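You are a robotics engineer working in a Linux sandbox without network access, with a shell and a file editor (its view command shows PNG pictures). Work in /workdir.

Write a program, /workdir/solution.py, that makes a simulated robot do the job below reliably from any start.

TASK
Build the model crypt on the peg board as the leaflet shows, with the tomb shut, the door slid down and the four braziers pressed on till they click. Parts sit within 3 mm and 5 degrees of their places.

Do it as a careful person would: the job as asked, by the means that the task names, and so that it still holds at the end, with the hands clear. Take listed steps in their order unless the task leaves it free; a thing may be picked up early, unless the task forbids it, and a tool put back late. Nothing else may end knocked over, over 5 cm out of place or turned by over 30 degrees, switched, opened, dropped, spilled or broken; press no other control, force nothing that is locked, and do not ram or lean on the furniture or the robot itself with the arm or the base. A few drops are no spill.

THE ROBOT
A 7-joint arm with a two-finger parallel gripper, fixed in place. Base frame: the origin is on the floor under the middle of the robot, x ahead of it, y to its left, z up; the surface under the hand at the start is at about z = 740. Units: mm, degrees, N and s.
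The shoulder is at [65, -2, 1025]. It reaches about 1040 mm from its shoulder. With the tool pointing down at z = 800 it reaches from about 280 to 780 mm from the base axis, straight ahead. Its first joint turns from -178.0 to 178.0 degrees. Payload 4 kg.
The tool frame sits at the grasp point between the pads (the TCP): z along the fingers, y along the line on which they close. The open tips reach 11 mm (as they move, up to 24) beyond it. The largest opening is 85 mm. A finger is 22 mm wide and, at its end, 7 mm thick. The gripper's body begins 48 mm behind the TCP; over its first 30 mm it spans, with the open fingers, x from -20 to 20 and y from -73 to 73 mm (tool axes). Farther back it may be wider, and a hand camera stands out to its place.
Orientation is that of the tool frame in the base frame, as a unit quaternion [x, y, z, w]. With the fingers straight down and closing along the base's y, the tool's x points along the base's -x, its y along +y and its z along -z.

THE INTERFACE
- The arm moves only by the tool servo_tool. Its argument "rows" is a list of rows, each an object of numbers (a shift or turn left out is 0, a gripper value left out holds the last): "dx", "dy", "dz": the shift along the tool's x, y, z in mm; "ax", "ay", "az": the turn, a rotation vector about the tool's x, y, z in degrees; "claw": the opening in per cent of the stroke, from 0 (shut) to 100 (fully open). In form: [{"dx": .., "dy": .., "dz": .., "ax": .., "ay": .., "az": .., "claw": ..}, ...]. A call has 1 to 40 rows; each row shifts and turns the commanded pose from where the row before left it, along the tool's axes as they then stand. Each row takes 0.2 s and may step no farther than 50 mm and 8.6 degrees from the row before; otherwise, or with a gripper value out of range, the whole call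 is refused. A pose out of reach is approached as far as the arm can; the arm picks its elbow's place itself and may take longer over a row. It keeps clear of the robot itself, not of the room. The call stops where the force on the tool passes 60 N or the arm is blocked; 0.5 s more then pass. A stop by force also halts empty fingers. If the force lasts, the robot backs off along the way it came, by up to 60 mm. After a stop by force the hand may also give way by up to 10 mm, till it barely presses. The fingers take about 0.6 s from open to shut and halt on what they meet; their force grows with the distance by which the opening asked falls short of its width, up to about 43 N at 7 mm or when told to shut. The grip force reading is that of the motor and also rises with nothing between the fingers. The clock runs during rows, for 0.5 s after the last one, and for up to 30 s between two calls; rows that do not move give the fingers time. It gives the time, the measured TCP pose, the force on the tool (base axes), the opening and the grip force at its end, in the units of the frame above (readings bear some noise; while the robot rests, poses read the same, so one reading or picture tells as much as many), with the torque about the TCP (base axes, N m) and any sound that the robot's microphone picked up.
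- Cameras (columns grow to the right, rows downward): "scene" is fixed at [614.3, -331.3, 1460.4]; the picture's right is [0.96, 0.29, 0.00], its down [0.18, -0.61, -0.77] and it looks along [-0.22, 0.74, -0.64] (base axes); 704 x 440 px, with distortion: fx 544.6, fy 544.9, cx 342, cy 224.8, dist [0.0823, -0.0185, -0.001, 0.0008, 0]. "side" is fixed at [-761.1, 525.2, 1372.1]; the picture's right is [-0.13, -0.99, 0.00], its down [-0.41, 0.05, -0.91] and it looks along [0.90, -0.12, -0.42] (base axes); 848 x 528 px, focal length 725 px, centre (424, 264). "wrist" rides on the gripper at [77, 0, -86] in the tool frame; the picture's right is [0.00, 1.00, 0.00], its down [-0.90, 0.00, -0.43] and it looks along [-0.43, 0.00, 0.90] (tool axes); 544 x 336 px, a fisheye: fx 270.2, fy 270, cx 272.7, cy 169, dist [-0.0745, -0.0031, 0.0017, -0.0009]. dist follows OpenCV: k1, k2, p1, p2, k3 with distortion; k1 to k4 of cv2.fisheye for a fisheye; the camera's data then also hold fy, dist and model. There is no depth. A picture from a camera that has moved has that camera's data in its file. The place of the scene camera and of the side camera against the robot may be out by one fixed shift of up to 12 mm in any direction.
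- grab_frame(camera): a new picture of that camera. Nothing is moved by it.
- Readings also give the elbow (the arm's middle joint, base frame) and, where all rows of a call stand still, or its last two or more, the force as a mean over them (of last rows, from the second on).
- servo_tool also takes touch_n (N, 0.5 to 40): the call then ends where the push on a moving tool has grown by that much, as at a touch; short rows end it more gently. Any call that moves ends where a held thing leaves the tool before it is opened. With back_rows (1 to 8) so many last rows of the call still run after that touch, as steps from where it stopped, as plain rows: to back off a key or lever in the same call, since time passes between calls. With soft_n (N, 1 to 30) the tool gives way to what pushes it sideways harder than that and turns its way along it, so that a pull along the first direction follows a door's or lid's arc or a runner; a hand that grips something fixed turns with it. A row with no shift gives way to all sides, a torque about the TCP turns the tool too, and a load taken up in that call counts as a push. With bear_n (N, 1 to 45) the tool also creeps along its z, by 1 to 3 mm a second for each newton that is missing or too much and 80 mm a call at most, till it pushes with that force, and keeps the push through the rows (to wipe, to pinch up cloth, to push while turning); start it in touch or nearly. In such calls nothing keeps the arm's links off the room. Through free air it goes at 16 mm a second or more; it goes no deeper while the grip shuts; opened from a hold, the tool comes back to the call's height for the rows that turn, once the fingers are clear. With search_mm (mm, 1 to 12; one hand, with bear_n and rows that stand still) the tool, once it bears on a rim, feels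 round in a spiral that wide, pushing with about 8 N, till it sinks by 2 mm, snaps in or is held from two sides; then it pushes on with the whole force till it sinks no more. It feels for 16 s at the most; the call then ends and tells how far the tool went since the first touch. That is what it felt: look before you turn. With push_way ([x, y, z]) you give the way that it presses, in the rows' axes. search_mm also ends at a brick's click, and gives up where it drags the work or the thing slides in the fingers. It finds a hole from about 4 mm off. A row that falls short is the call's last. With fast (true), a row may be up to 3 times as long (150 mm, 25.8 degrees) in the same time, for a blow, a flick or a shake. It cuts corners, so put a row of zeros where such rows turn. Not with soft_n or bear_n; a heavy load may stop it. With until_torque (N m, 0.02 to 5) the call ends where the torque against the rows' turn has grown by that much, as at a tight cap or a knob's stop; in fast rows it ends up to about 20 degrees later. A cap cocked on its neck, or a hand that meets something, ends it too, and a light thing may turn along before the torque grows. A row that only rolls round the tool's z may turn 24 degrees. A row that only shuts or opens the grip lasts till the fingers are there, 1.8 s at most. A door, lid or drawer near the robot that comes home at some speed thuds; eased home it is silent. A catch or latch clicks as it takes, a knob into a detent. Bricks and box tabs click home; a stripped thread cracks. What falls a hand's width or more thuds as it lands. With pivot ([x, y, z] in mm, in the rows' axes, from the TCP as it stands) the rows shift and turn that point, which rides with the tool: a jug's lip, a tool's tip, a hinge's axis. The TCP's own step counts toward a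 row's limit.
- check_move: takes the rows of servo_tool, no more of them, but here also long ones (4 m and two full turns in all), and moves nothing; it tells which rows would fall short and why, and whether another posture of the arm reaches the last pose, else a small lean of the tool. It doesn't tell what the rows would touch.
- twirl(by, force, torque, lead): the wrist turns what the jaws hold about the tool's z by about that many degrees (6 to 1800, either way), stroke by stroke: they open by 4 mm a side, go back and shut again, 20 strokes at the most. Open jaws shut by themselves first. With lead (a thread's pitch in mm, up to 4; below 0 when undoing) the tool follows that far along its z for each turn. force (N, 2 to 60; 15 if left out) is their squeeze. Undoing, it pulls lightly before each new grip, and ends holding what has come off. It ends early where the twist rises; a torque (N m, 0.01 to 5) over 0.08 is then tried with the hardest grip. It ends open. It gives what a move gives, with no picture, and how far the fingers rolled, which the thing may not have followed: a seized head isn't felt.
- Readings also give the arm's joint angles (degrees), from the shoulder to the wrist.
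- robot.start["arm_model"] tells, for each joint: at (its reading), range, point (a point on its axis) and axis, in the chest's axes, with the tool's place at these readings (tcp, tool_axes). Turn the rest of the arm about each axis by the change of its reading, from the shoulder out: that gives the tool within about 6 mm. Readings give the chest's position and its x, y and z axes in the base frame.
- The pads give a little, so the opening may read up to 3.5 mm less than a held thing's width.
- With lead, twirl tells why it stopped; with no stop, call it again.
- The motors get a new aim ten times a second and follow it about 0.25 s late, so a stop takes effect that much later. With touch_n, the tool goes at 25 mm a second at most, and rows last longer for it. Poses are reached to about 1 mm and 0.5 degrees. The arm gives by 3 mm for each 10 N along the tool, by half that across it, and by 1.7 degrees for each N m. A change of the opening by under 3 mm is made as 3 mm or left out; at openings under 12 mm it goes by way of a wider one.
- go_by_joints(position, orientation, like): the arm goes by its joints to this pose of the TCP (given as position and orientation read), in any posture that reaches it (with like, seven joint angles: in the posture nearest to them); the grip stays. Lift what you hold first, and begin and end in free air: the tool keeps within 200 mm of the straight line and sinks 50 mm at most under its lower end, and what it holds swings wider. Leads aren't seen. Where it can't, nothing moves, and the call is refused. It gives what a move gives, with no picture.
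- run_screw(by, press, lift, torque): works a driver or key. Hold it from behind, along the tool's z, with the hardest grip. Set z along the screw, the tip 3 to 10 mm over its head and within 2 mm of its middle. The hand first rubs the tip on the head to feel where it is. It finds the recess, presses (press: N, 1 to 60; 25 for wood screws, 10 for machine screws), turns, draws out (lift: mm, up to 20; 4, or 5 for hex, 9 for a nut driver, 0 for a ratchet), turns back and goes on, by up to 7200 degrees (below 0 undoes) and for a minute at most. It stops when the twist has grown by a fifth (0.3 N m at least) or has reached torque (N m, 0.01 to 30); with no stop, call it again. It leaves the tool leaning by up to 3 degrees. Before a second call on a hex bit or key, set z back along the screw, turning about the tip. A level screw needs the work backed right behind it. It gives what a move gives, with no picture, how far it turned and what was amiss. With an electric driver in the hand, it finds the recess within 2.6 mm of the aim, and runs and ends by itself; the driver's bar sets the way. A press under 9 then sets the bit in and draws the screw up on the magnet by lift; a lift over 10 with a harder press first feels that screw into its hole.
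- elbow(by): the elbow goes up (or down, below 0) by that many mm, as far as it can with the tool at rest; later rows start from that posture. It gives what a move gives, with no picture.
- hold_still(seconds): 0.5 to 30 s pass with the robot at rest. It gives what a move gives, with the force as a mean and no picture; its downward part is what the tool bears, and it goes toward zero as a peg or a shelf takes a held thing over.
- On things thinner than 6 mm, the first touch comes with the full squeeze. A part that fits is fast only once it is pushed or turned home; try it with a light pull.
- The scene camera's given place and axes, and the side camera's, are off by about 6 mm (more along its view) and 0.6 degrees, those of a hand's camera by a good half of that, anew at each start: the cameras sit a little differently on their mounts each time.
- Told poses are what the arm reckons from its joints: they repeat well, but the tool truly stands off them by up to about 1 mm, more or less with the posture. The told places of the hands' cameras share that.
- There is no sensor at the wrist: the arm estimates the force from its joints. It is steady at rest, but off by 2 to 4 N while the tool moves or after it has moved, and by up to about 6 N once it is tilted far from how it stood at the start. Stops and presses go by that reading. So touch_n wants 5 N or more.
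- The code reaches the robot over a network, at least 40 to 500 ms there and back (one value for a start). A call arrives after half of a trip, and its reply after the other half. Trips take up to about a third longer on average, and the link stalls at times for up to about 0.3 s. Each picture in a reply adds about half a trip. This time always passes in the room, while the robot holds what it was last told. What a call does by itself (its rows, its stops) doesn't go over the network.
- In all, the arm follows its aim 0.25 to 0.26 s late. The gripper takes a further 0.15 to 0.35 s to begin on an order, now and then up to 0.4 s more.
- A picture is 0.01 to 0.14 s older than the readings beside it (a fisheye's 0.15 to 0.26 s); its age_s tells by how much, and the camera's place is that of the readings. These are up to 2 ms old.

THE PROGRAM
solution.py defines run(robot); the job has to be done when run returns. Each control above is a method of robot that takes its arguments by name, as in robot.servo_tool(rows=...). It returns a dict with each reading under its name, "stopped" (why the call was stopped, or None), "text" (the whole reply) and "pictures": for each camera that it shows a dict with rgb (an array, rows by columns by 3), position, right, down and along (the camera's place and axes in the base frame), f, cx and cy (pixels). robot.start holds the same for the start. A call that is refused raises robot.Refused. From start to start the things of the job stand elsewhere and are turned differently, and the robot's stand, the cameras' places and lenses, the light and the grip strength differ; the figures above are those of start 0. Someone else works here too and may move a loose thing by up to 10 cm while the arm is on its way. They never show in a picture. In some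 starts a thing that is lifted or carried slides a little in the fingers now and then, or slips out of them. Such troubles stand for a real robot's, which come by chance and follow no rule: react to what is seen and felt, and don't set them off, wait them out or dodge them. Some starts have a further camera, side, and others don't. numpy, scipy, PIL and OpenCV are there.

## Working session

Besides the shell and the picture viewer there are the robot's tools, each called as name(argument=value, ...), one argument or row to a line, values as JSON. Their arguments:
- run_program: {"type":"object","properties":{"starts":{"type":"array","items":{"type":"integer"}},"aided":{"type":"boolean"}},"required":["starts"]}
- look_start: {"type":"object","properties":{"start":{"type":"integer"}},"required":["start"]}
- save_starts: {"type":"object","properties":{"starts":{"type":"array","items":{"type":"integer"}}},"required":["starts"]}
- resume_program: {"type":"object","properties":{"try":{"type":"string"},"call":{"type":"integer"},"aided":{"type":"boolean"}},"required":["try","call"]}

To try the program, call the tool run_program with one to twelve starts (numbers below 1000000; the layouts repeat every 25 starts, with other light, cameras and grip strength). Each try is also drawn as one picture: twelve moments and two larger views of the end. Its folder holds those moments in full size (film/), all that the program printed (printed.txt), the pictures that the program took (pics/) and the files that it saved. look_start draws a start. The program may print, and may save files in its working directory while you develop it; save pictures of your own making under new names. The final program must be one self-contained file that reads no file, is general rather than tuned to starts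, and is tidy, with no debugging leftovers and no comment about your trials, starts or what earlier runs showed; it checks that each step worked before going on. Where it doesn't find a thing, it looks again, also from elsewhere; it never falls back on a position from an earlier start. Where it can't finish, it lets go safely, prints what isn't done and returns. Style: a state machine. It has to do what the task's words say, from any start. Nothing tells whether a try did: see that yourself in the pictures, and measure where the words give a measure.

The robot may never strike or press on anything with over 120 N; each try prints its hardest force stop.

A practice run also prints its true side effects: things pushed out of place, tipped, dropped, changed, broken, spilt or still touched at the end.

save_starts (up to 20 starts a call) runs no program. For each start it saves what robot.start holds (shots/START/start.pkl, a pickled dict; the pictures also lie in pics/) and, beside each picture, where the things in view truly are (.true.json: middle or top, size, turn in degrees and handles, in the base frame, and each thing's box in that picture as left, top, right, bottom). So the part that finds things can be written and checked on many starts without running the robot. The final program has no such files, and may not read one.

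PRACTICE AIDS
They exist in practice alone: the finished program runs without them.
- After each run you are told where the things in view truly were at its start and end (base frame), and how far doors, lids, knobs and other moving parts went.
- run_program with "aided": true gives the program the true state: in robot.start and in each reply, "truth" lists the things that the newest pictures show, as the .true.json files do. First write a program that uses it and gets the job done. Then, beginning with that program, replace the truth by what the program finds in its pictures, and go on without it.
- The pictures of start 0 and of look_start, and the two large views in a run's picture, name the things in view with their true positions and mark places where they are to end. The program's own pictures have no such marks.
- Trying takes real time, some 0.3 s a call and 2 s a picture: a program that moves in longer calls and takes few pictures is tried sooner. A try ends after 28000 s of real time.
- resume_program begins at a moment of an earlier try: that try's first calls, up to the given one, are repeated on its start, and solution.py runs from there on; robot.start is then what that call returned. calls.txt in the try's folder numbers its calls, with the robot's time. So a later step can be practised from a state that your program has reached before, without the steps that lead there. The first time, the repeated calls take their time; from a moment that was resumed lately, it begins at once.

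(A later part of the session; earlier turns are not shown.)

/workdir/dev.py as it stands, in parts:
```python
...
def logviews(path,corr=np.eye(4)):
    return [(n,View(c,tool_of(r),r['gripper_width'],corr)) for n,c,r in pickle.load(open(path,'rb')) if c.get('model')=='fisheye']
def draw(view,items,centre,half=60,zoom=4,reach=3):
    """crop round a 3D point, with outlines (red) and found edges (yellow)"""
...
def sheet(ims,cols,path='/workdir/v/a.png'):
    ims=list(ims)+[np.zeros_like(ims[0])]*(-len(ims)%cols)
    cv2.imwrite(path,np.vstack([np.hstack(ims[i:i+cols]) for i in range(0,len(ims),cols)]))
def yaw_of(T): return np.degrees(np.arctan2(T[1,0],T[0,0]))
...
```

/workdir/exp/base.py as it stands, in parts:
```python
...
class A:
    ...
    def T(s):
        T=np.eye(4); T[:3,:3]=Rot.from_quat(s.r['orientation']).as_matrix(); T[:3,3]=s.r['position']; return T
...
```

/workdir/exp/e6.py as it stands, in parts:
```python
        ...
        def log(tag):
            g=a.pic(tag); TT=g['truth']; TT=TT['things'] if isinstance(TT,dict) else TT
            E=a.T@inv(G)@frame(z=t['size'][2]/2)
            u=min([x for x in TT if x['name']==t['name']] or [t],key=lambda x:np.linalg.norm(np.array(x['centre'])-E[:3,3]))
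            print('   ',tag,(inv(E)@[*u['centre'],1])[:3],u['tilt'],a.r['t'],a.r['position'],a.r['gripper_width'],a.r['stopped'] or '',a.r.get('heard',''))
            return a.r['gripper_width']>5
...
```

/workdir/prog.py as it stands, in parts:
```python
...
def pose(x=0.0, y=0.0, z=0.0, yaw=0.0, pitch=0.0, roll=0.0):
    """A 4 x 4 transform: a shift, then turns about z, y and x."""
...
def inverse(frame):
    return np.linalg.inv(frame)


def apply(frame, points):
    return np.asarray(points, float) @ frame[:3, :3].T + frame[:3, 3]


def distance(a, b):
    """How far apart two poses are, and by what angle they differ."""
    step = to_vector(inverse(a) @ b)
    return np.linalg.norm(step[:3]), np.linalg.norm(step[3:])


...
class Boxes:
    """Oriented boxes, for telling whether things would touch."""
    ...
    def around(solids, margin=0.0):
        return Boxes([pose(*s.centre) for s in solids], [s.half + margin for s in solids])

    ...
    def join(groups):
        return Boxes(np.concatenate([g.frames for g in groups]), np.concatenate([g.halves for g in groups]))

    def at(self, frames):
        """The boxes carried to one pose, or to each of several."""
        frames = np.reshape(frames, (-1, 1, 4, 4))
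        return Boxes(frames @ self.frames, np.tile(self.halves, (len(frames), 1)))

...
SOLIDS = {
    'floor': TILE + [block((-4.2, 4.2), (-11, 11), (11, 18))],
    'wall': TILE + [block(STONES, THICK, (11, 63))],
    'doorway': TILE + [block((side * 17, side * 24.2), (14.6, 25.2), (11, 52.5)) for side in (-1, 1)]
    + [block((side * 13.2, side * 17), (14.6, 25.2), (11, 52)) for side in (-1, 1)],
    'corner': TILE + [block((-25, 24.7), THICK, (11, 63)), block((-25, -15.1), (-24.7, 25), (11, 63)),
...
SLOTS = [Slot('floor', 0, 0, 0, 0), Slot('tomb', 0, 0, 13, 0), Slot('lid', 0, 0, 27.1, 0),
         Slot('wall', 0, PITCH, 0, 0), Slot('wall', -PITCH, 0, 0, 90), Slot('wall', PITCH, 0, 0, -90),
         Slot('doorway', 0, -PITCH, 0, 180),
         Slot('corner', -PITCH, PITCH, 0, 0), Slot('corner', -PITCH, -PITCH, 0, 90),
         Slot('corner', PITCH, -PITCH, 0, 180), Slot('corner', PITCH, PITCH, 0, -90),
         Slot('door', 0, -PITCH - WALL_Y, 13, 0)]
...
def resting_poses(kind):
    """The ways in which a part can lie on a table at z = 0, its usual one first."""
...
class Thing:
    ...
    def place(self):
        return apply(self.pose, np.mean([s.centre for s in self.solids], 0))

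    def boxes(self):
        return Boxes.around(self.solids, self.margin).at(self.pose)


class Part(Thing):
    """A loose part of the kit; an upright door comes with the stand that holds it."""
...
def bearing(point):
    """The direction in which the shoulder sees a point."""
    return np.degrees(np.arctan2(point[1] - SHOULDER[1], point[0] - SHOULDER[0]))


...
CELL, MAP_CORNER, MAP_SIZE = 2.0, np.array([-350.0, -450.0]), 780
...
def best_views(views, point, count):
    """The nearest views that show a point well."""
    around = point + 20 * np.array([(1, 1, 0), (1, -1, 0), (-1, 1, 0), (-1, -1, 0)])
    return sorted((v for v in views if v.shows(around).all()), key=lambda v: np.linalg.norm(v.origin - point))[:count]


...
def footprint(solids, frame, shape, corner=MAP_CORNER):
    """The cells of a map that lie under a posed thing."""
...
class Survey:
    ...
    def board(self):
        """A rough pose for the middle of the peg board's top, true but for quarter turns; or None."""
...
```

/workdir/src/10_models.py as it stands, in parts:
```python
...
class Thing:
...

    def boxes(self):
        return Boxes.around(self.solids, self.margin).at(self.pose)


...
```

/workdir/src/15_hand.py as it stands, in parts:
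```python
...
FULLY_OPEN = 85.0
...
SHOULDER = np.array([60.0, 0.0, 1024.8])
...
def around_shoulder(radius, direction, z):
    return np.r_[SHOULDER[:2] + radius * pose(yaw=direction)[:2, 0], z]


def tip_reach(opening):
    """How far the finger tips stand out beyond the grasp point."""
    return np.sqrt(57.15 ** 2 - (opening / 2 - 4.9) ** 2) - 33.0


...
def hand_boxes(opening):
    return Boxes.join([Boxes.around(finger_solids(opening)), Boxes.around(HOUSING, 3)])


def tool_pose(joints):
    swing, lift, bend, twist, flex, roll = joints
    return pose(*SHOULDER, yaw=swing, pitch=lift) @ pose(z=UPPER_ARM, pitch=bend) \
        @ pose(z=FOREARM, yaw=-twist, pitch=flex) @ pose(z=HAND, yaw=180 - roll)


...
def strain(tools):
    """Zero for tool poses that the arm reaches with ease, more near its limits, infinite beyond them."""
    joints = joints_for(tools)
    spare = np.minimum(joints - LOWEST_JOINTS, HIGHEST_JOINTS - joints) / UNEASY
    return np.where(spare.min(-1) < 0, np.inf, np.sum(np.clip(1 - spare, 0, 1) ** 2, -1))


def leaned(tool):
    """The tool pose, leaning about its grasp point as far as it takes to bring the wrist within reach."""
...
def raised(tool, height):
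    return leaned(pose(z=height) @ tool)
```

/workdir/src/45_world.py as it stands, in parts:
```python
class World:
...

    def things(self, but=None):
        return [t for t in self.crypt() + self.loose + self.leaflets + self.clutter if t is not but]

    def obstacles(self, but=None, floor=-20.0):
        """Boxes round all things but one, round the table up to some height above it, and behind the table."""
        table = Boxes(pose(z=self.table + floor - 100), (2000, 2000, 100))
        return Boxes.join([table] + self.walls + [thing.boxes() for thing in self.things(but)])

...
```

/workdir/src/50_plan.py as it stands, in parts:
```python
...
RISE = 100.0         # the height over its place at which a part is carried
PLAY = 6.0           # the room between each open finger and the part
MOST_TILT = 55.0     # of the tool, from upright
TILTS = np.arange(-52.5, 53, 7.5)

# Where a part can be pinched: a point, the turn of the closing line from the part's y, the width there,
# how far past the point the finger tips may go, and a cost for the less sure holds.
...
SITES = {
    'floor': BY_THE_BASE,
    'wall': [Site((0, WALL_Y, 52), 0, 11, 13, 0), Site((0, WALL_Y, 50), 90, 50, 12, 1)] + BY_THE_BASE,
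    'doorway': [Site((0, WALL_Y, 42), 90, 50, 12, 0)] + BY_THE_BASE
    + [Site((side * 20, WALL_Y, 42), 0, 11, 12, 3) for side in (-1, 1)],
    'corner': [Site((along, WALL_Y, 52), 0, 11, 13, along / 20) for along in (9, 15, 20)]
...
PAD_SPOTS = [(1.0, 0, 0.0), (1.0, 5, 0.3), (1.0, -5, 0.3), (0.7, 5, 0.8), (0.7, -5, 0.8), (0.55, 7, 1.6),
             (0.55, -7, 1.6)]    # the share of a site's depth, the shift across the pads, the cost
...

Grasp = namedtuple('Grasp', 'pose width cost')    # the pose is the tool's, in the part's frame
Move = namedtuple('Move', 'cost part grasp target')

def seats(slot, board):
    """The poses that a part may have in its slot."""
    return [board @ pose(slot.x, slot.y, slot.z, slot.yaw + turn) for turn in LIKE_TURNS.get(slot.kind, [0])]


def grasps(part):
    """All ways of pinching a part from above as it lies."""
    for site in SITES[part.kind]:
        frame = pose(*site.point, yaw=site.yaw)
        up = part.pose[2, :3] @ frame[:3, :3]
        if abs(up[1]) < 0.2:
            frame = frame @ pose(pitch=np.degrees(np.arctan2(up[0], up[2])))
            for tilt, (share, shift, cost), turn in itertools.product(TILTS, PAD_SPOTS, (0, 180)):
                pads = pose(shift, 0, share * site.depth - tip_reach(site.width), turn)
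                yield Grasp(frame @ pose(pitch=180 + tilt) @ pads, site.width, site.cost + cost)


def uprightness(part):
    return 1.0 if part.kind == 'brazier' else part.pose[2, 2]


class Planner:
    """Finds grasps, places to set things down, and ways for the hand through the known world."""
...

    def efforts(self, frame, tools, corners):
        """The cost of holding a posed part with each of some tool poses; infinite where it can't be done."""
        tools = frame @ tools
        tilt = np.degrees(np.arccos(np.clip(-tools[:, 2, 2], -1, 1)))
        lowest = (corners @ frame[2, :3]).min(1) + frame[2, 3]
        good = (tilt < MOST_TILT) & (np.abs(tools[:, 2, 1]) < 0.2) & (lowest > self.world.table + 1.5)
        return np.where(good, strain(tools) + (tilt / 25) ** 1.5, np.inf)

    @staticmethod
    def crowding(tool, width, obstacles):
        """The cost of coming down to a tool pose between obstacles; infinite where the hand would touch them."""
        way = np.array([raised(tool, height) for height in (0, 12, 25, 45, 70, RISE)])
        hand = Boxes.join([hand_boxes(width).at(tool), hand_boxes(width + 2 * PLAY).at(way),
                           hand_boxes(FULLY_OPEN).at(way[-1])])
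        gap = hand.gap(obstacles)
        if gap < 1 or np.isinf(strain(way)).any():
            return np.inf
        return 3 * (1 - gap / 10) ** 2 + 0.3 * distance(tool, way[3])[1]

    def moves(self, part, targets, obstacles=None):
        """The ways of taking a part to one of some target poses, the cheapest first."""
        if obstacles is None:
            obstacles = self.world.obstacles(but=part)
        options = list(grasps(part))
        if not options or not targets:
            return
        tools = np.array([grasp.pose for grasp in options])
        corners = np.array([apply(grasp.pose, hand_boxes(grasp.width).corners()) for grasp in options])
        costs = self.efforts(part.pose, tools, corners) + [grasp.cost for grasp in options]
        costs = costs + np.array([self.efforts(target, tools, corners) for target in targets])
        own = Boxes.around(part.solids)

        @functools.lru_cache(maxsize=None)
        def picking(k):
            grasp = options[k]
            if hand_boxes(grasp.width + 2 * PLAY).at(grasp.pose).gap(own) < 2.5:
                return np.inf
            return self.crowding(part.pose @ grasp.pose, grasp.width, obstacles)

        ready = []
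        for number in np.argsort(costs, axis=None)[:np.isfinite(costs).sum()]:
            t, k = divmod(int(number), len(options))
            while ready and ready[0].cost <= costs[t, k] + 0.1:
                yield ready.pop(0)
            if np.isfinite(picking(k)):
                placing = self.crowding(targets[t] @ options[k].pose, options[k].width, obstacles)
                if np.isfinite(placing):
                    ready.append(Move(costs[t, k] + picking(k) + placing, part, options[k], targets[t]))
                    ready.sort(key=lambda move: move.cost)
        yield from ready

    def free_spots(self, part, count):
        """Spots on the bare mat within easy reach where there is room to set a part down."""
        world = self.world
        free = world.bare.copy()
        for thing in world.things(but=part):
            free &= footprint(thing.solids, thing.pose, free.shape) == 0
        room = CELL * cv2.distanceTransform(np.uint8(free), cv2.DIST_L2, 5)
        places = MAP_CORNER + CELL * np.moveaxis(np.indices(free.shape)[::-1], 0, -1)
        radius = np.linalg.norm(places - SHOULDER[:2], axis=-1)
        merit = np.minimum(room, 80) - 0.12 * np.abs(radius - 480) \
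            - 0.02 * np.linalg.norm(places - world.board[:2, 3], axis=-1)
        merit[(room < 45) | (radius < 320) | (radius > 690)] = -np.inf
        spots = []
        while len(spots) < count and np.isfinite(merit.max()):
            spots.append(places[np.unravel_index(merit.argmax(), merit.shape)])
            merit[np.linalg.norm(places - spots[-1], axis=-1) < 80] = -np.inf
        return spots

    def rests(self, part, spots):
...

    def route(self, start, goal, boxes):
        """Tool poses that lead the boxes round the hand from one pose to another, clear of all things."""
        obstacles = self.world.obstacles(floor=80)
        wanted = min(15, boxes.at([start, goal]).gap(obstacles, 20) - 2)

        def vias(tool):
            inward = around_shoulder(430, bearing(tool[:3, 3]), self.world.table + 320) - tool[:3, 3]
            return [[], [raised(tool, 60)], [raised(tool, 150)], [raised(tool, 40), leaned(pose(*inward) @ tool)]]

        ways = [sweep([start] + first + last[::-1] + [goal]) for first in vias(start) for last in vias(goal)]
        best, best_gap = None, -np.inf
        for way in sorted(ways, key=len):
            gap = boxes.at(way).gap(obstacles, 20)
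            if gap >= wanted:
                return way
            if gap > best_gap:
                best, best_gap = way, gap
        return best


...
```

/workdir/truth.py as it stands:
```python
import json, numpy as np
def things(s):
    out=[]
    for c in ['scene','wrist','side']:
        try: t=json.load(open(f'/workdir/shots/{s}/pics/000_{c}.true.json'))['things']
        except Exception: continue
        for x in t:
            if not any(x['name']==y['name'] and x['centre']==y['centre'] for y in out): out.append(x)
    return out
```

```bash
cd /workdir && python - <<'EOF'
s=open('/workdir/src/50_plan.py').read()
s=s.replace('''Grasp = namedtuple('Grasp', 'pose width cost')    # the pose is the tool's, in the part's frame
''','''# The tool's pose in the part's frame, as the fingers come down and once they have shut and squared the part.
Grasp = namedtuple('Grasp', 'entry opening pose width cost')
''')
s=s.replace('''def grasps(part):
    """All ways of pinching a part from above as it lies."""
    for site in SITES[part.kind]:
        frame = pose(*site.point, yaw=site.yaw)
        up = part.pose[2, :3] @ frame[:3, :3]
        if abs(up[1]) < 0.2:
            frame = frame @ pose(pitch=np.degrees(np.arctan2(up[0], up[2])))
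            for tilt, (share, shift, cost), turn in itertools.product(TILTS, PAD_SPOTS, (0, 180)):
                pads = pose(shift, 0, share * site.depth - tip_reach(site.width), turn)
                yield Grasp(frame @ pose(pitch=180 + tilt) @ pads, site.width, site.cost + cost)
''','''def grasps(part, skews):
    """All ways of pinching a part from above as it lies, with the fingers askew to it by the given angles."""
    for site in SITES[part.kind]:
        frame = pose(*site.point, yaw=site.yaw)
        up = part.pose[2, :3] @ frame[:3, :3]
        if abs(up[1]) < 0.2:
            frame = frame @ pose(pitch=np.degrees(np.arctan2(up[0], up[2])))
            for tilt, (share, shift, cost), turn in itertools.product(TILTS, PAD_SPOTS, (0, 180)):
                tool = pose(pitch=180 + tilt) @ pose(shift, 0, share * site.depth - tip_reach(site.width), turn)
                for skew in skews:
                    opening = min(FULLY_OPEN, site.width + 2 * PLAY + 0.65 * abs(skew))
                    yield Grasp(frame @ pose(yaw=skew) @ tool, opening, frame @ tool, site.width,
                                site.cost + cost + (2 + abs(skew) / 10) * bool(skew))
''')
a=s.index("    @staticmethod\n    def crowding"); b=s.index("    def free_spots")
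s=s[:a]+'''    @staticmethod
    def descent(tool, opening, width):
        """The room that the hand takes up as it comes down to a tool pose and shuts; None if out of reach."""
        way = np.array([raised(tool, height) for height in (0, 12, 25, 45, 70, RISE)])
        if np.isinf(strain(way)).any() or distance(way[2], tool)[1] > 0.1:
            return None
        return Boxes.join([hand_boxes(width).at(tool), hand_boxes(opening).at(way), hand_boxes(FULLY_OPEN).at(way[-1])])

    def crowding(self, tool, opening, width, obstacles):
        """The cost of coming down to a tool pose between obstacles; infinite where the hand would touch them."""
        hand = self.descent(tool, opening, width)
        gap = hand.gap(obstacles) if hand else 0
        return 3 * (1 - gap / 10) ** 2 if gap >= 1 else np.inf

    def moves(self, part, targets, obstacles, skews=(0,)):
        """Ways of taking a part to the target poses, the cheapest first and one to each."""
        options = list(grasps(part, skews))
        if not options:
            return
        corners = np.array([apply(grasp.pose, hand_corners(grasp.width)) for grasp in options])
        costs = self.efforts(part.pose, np.array([grasp.entry for grasp in options]), corners)
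        usable = np.flatnonzero(np.isfinite(costs))
        if not len(usable):
            return
        options, corners = [options[k] for k in usable], corners[usable]
        tools = np.array([grasp.pose for grasp in options])
        costs = costs[usable] + [grasp.cost for grasp in options] \\
            + np.array([self.efforts(target, tools, corners) for target in targets])
        own = Boxes.around(part.solids)

        @functools.lru_cache(maxsize=None)
        def picking(k):
            grasp = options[k]
            if hand_boxes(grasp.opening).at(grasp.entry).gap(own) < 2.5:
                return np.inf
            return self.crowding(part.pose @ grasp.entry, grasp.opening, grasp.width, obstacles)

        found, given = {}, set()
        for number in np.argsort(costs, axis=None)[:np.isfinite(costs).sum()]:
            t, k = divmod(int(number), len(options))
            for ready in sorted(found, key=lambda ready: found[ready].cost):
                if found[ready].cost <= costs[t, k] + 0.1:
                    given.add(ready)
                    yield found.pop(ready)
            bound = found[t].cost if t in found else np.inf
            if t not in given and costs[t, k] + picking(k) < bound:
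                grasp = options[k]
                cost = costs[t, k] + picking(k) \\
                    + self.crowding(targets[t] @ grasp.pose, grasp.width + 2 * PLAY, grasp.width, obstacles)
                if cost < bound:
                    found[t] = Move(cost, part, grasp, targets[t])
        yield from sorted(found.values(), key=lambda move: move.cost)

'''+s[b:]
a=s.index("    def free_spots"); b=s.index("    def route")
s=s[:a]+'''    def free_spots(self, part, keep_clear=()):
        """A few spots on the bare mat, within easy reach, where there is room to set a part down."""
        world = self.world
        free = world.bare.copy()
        for thing in world.things(but=[part]):
            free &= footprint(thing.solids, thing.pose, free.shape) == 0
        room = CELL * cv2.distanceTransform(np.uint8(free), cv2.DIST_L2, 5)
        places = MAP_CORNER + CELL * np.moveaxis(np.indices(free.shape)[::-1], 0, -1)
        radius = np.linalg.norm(places - SHOULDER[:2], axis=-1)
        merit = np.minimum(room, 80) - 0.12 * np.abs(radius - 480) \\
            - 0.02 * np.linalg.norm(places - world.board[:2, 3], axis=-1)
        merit[(room < 45) | (radius < 320) | (radius > 700)] = -np.inf
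        for other in keep_clear:
            merit[np.linalg.norm(places - other.place[:2], axis=-1) < 200] = -np.inf
        spots = []
        while len(spots) < 3 and np.isfinite(merit.max()):
            spots.append(places[np.unravel_index(merit.argmax(), merit.shape)])
            merit[np.linalg.norm(places - spots[-1], axis=-1) < 80] = -np.inf
        return spots

    def rests(self, kind, spots):
        """Lists of the poses in which a part can be left at the spots, the most upright rests first."""
        rests = resting_poses(kind)
        rests = rests[:1] if kind == 'brazier' else rests[kind == 'door':]
        middles = [apply(rest, np.mean([solid.centre for solid in SOLIDS[kind]], 0)) for rest in rests]
        choices = [[pose(x, y, self.world.table, yaw) @ pose(*-middle[:2]) @ rest
                    for x, y in spots for yaw in range(0, 360, 30)] for rest, middle in zip(rests, middles)]
        return sorted(filter(None, choices), key=lambda poses: -poses[0][2, 2])

    def stage(self, part, goals, obstacles, keep_clear=()):
        """A move to the bare mat after which a part can reach one of the goals, or be turned more upright."""
        choices = self.rests(part.kind, self.free_spots(part, keep_clear))
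        for targets in choices:
            better = [frame for poses in choices for frame in poses if frame[2, 2] > targets[0][2, 2] + 0.3]
            for move in self.moves(part, targets, obstacles, SKEWS):
                staged = Part(part.kind, move.target)
                if not goals or any(next(self.moves(staged, then, obstacles), None) for then in (goals, better) if then):
                    return move
        return None

    def make_room(self, part, goals, keep_clear=()):
        """A move that takes away a loose part which keeps the hand from another."""
        world = self.world
        move = self.stage(part, goals, world.obstacles(but=world.loose), keep_clear)
        if move is None or len(keep_clear) > 2:
            return None
        hand = self.descent(part.pose @ move.grasp.entry, move.grasp.opening, move.grasp.width)
        keep_clear = (*keep_clear, part)
        for other in world.loose:
            if other not in keep_clear and not other.in_stand and hand.gap(other.boxes()) < 1:
                return self.stage(other, [], world.obstacles(but=[other]), keep_clear) \\
                    or self.make_room(other, [], keep_clear)
        return None

    def next_move(self, slot):
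        """The next move toward filling a slot, and whether it leads into that slot; None if there is none."""
        goals = seats(slot, self.world.board)
        parts = [(part, self.world.obstacles(but=[part])) for part in self.world.loose if part.kind == slot.kind]
        for direct, find in ((True, lambda part, obstacles: next(self.moves(part, goals, obstacles), None)),
                             (False, lambda part, obstacles: self.stage(part, goals, obstacles)),
                             (False, lambda part, obstacles: self.make_room(part, goals))):
            moves = list(filter(None, itertools.starmap(find, parts)))
            if moves:
                return min(moves, key=lambda move: move.cost), direct
        return None, False

'''+s[b:]
s=s.replace('''def uprightness(part):
    return 1.0 if part.kind == 'brazier' else part.pose[2, 2]


''','')
s=s.replace("TILTS = np.arange(-52.5, 53, 7.5)\n","TILTS = np.arange(-52.5, 53, 7.5)\nSKEWS = (0, -15, 15, -30, 30)\n")
open('/workdir/src/50_plan.py','w').write(s)
s=open('/workdir/src/15_hand.py').read()
s=s.replace('''def tool_pose(joints):''','''@functools.lru_cache(maxsize=None)
def hand_corners(opening):
    corners = hand_boxes(opening).corners()
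    return corners[ConvexHull(corners).vertices]


def tool_pose(joints):''')
open('/workdir/src/15_hand.py','w').write(s)
s=open('/workdir/src/45_world.py').read()
s=s.replace("def things(self, but=None):","def things(self, but=()):").replace("if t is not but]","if t not in but]").replace("def obstacles(self, but=None, floor=-20.0):","def obstacles(self, but=(), floor=-20.0):").replace("Boxes round all things but one,","Boxes round all things but some,")
open('/workdir/src/45_world.py','w').write(s)
EOF
cat > /tmp/t9.py <<'EOF'
import sys; sys.path.insert(0,'/workdir')
from dev import *
from truth import things
Ws=pickle.load(open('/workdir/worlds.pkl','rb'))
def tilt(T): return np.degrees(np.arccos(-T[2,2]))
def dry(s,W):
    P=Planner(W); out=[]; t0=time.time(); tool=leaned(pose(*around_shoulder(450,40,1050),yaw=220,pitch=180)); gaps=[]; rows=0; tmax=0
    for slot in SLOTS:
        for k in range(5):
            t=time.time(); m,direct=P.next_move(slot); tmax=max(tmax,time.time()-t)
            if not m: out.append(slot.kind[:4]+':NONE'); break
            A=raised(m.part.pose@m.grasp.entry,RISE); B=raised(m.target@m.grasp.pose,RISE)
            b=hand_boxes(85.); w=P.route(tool,A,b); gaps.append(b.at(w).gap(W.obstacles(floor=80),20)); rows+=len(w)
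            W.loose.remove(m.part)
            b=Boxes.join([hand_boxes(m.grasp.width),Boxes.around(SOLIDS[m.part.kind]).at(inverse(m.grasp.pose))]); w=P.route(A,B,b); gaps.append(b.at(w).gap(W.obstacles(floor=80),20)); rows+=len(w)
            tool=B; sk=distance(m.grasp.entry,m.grasp.pose)[1]
            if not direct or m.cost>(9 if slot.kind=='brazier' else 5): out.append(f"{m.part.kind[:2]}{'' if direct else '*'}{m.cost:.1f}/{tilt(m.part.pose@m.grasp.entry):.0f}"+(f's{sk:.0f}' if sk>1 else ''))
            if direct: W.built[slot]=inverse(W.board)@m.target; break
            W.loose.append(Part(m.part.kind,m.target))
    print(s,f'{time.time()-t0:.0f}s max {tmax:.1f} gap {min(gaps):.0f} rows {rows}',' '.join(out),flush=True)
if __name__=='__main__':
    for s,W in Ws.items(): dry(s,W)
EOF
python /tmp/t9.py
```

```text
Traceback (most recent call last):
  File "/tmp/t9.py", line 22, in <module>
    for s,W in Ws.items(): dry(s,W)
                           ~~~^^^^^
  File "/tmp/t9.py", line 10, in dry
    t=time.time(); m,direct=P.next_move(slot); tmax=max(tmax,time.time()-t)
                            ~~~~~~~~~~~^^^^^^
  File "/workdir/prog.py", line 1107, in next_move
    moves = list(filter(None, itertools.starmap(find, parts)))
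  File "/workdir/prog.py", line 1106, in <lambda>
    (False, lambda part, obstacles: self.make_room(part, goals))):
                                    ~~~~~~~~~~~~~~^^^^^^^^^^^^^
  File "/workdir/prog.py", line 1096, in make_room
    return self.stage(other, [], world.obstacles(but=[other]), keep_clear) \
           ~~~~~~~~~~^^^^^^^^^^^^^^^^^^^^^^^^^^^^^^^^^^^^^^^^^^^^^^^^^^^^^
  File "/workdir/prog.py", line 1080, in stage
    for move in self.moves(part, targets, obstacles, SKEWS):
                ~~~~~~~~~~^^^^^^^^^^^^^^^^^^^^^^^^^^^^^^^^^
  File "/workdir/prog.py", line 1012, in moves
    corners = np.array([apply(grasp.pose, hand_corners(grasp.width)) for grasp in options])
ValueError: setting an array element with a sequence. The requested array has an inhomogeneous shape after 1 dimensions. The detected shape was (10500,) + inhomogeneous part.
```

```bash
cd /workdir && python - <<'EOF'
s=open('/workdir/src/50_plan.py').read()
s=s.replace('''    def efforts(self, frame, tools, corners):
        """The cost of holding a posed part with each of some tool poses; infinite where it can't be done."""
        tools = frame @ tools
        tilt = np.degrees(np.arccos(np.clip(-tools[:, 2, 2], -1, 1)))
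        lowest = (corners @ frame[2, :3]).min(1) + frame[2, 3]
''','''    def efforts(self, tools, widths):
        """The cost of holding a part at each of some tool poses; infinite where it can't be done."""
        tilt = np.degrees(np.arccos(np.clip(-tools[:, 2, 2], -1, 1)))
        lowest = tools[:, 2, 3].copy()
        for width in set(widths):
            lowest[widths == width] += (tools[widths == width, 2, :3] @ hand_corners(width).T).min(1)
''')
s=s.replace('''        corners = np.array([apply(grasp.pose, hand_corners(grasp.width)) for grasp in options])
        costs = self.efforts(part.pose, np.array([grasp.entry for grasp in options]), corners)
        usable = np.flatnonzero(np.isfinite(costs))
        if not len(usable):
            return
        options, corners = [options[k] for k in usable], corners[usable]
        tools = np.array([grasp.pose for grasp in options])
        costs = costs[usable] + [grasp.cost for grasp in options] \\
            + np.array([self.efforts(target, tools, corners) for target in targets])
''','''        entries, _, tools, widths, costs = map(np.array, zip(*options))
        costs = costs + self.efforts(part.pose @ entries, widths)
        usable = np.isfinite(costs)
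        if not usable.any():
            return
        options = list(itertools.compress(options, usable))
        costs = costs[usable] + [self.efforts(target @ tools[usable], widths[usable]) for target in targets]
''')
open('/workdir/src/50_plan.py','w').write(s)
EOF
python /tmp/t9.py
```

```text
1 18s max 1.7 gap 16 rows 626 co*1.4/15 fl*10.7/45 co*3.9/15 br*0.0/0 br*2.0/0
2 10s max 1.4 gap 18 rows 541 wa*0.8/8
3 14s max 1.0 gap 18 rows 586 fl*5.7/22 li5.9/0 wa*8.6/45s15 co*4.7/30 br*0.0/0 br*0.0/0
5 14s max 1.8 gap 15 rows 427 br*0.0/0
8 26s max 10.1 gap 19 rows 554 corn:NONE br*0.0/0 br*0.0/0 br*0.6/0 br*3.0/0
11 18s max 1.7 gap 15 rows 560 do*1.0/15 wa*1.0/15 fl*9.8/45 br*0.0/0 br*0.2/0
20 19s max 1.8 gap 15 rows 518 do*10.0/30s30 br*0.0/0 br*0.0/0
21 18s max 2.3 gap 17 rows 572 fl5.5/8 co*2.2/23 co*3.0/22 br*0.0/0 br*0.0/0
```

```bash
cd /workdir && cat > /tmp/t10.py <<'EOF'
import sys; sys.path.insert(0,'/workdir')
from dev import *
Ws=pickle.load(open('/workdir/worlds.pkl','rb'))
def tilt(T): return np.degrees(np.arccos(-T[2,2]))
W=Ws[8]; P=Planner(W); p=max(W.loose,key=lambda p:np.hypot(*(p.pose[:2,3]-SHOULDER[:2])))
for L in W.leaflets:
    F=L.pose@pose(pitch=-27); print(apply(inverse(F),p.pose[:3,3]),L.solids[0].corners[:2,1],yaw_of(inverse(F)@p.pose),bearing(p.place),yaw_of(F))
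G=list(grasps(p,SKEWS)); e=P.efforts(p.pose@np.array([g.entry for g in G]),np.array([g.width for g in G])); own=Boxes.around(p.solids)
ob=W.obstacles(but=W.loose); R=[]
for g,c in zip(G,e):
    if np.isfinite(c) and hand_boxes(g.opening).at(g.entry).gap(own)>=2.5:
        h=P.descent(p.pose@g.entry,g.opening,g.width)
        if h: R.append((h.gap(ob),g))
R.sort(key=lambda r:-r[0])
for gap,g in R[:6]:
    T=p.pose@g.entry; hb=hand_boxes(g.opening).at(T)
    print(round(gap,1),int(tilt(T)),g.width,g.opening,g.entry[:3,3],[(i,int(Boxes(f,h).gap(ob))) for i,(f,h) in enumerate(zip(hb.frames,hb.halves)) if Boxes(f,h).gap(ob)<1],hand_boxes(85.).at(raised(T,100)).gap(ob))
V=[v for n,v in logviews('/workdir/runs/011_start8/log.pkl') if n=='survey']
V=best_views(V,p.place,3)
sheet([draw(v,[(p.solids,p.pose)]+[(L.solids,L.pose) for L in W.leaflets],p.place,220,5,1) for v in V],3)
EOF
python /tmp/t10.py
```

```text
[ 49.21 313.14   0.  ] [-189.43  252.46] 51.21461243329438 64.92089399570673 40.86207609164929
[ 33.08 245.92   0.  ] [312.41 645.8 ] 46.71461243329436 64.92089399570673 45.36207609164929
-1.5 29 11 32.75 [11.92 20.73 67.53] [(9, -1)] 9.97835428049325
-2.1 37 50 81.5 [-1.45 22.42 65.29] [(5, -2), (6, 0)] 10.0
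-2.1 37 50 81.5 [-1.45 22.42 65.29] [(0, -2), (1, 0)] 10.0
-2.2 44 50 81.5 [-2.44 24.12 64.78] [(5, -2)] 10.0
-2.2 44 50 81.5 [-2.44 24.12 64.78] [(0, -2)] 10.0
-2.3 37 50 81.5 [-1.7  22.84 62.64] [(5, -2), (6, -1)] 10.0
```

View /workdir/v/a.png

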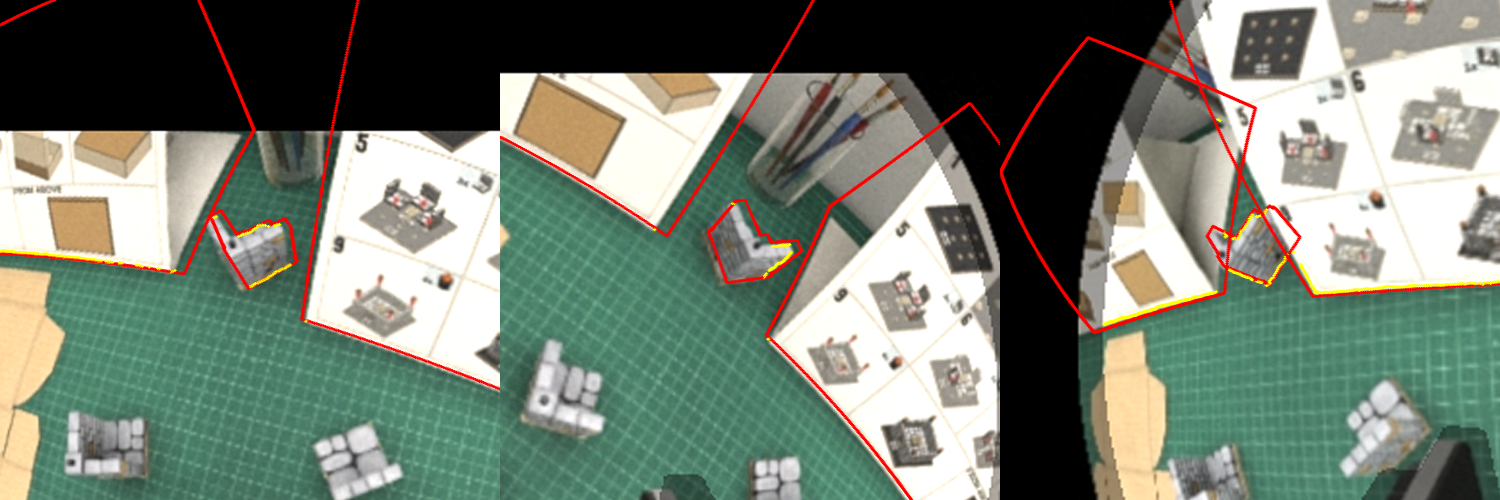

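```bash
cd /workdir && python - <<'EOF'
s=open('/workdir/src/10_models.py').read()
s=s.replace('''    def boxes(self):
        return Boxes.around(self.solids, self.margin).at(self.pose)
''','''    def boxes(self, caution=1.0):
        return Boxes.around(self.solids, caution * self.margin).at(self.pose)
''')
open('/workdir/src/10_models.py','w').write(s)
s=open('/workdir/src/45_world.py').read()
s=s.replace("def obstacles(self, but=(), floor=-20.0):","def obstacles(self, but=(), floor=-20.0, caution=1.0):").replace("[thing.boxes() for thing in self.things(but)]","[thing.boxes(caution) for thing in self.things(but)]")
open('/workdir/src/45_world.py','w').write(s)
s=open('/workdir/src/50_plan.py').read()
a=s.index("    def stage("); b=s.index("    def route")
s=s[:a]+'''    def stage(self, part, goals, obstacles, keep_clear=()):
        """A move to the bare mat after which a part can reach one of the goals, or be turned more upright."""
        choices = self.rests(part.kind, self.free_spots(part, keep_clear))
        for targets in choices:
            better = [frame for frames in choices for frame in frames if frame[2, 2] > targets[0][2, 2] + 0.3]
            for move in self.moves(part, targets, obstacles, SKEWS):
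                staged = Part(part.kind, move.target)
                if not goals or any(next(self.moves(staged, then, obstacles), None) for then in (goals, better)):
                    return move
        return None

    def make_room(self, part, goals, caution, keep_clear=()):
        """A move that takes away a loose part which keeps the hand from another."""
        world = self.world
        move = self.stage(part, goals, world.obstacles(world.loose, caution=caution), keep_clear)
        if move is None or len(keep_clear) > 2:
            return None
        hand = self.descent(part.pose @ move.grasp.entry, move.grasp.opening, move.grasp.width)
        keep_clear = (*keep_clear, part)
        for other in world.loose:
            if other not in keep_clear and not other.in_stand and hand.gap(other.boxes(caution)) < 1:
                return self.stage(other, [], world.obstacles([other], caution=caution), keep_clear) \\
                    or self.make_room(other, [], caution, keep_clear)
        return None

    def next_move(self, slot):
        """The next move toward filling a slot, and whether it leads into that slot; None if there is none."""
        goals = seats(slot, self.world.board)
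        parts = [part for part in self.world.loose if part.kind == slot.kind]
        for caution in (1.0, 0.2):
            obstacles = {part: self.world.obstacles([part], caution=caution) for part in parts}
            for direct, find in ((True, lambda part: next(self.moves(part, goals, obstacles[part]), None)),
                                 (False, lambda part: self.stage(part, goals, obstacles[part])),
                                 (False, lambda part: self.make_room(part, goals, caution))):
                moves = list(filter(None, map(find, parts)))
                if moves:
                    return min(moves, key=lambda move: move.cost), direct
        return None, False

'''+s[b:]
s=s.replace("        if not options:\n            return\n","        if not options or not targets:\n            return\n")
open('/workdir/src/50_plan.py','w').write(s)
EOF
python /tmp/t9.py
```

```text
1 16s max 1.2 gap 16 rows 626 co*1.4/15 fl*10.7/45 co*3.9/15 br*0.0/0 br*2.0/0
2 10s max 1.7 gap 18 rows 541 wa*0.8/8
3 14s max 1.0 gap 18 rows 586 fl*5.7/22 li5.9/0 wa*8.6/45s15 co*4.7/30 br*0.0/0 br*0.0/0
5 14s max 1.8 gap 15 rows 427 br*0.0/0
8 27s max 11.5 gap 10 rows 616 co*9.2/30s15 br*0.0/0 br*0.0/0 br*0.6/0 br*3.0/0
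11 16s max 1.8 gap 15 rows 560 do*1.0/15 wa*1.0/15 fl*9.8/45 br*0.0/0 br*0.2/0
20 14s max 1.6 gap 15 rows 518 do*10.0/30s30 br*0.0/0 br*0.0/0
21 15s max 1.9 gap 17 rows 572 fl5.5/8 co*2.2/23 co*3.0/22 br*0.0/0 br*0.0/0
```

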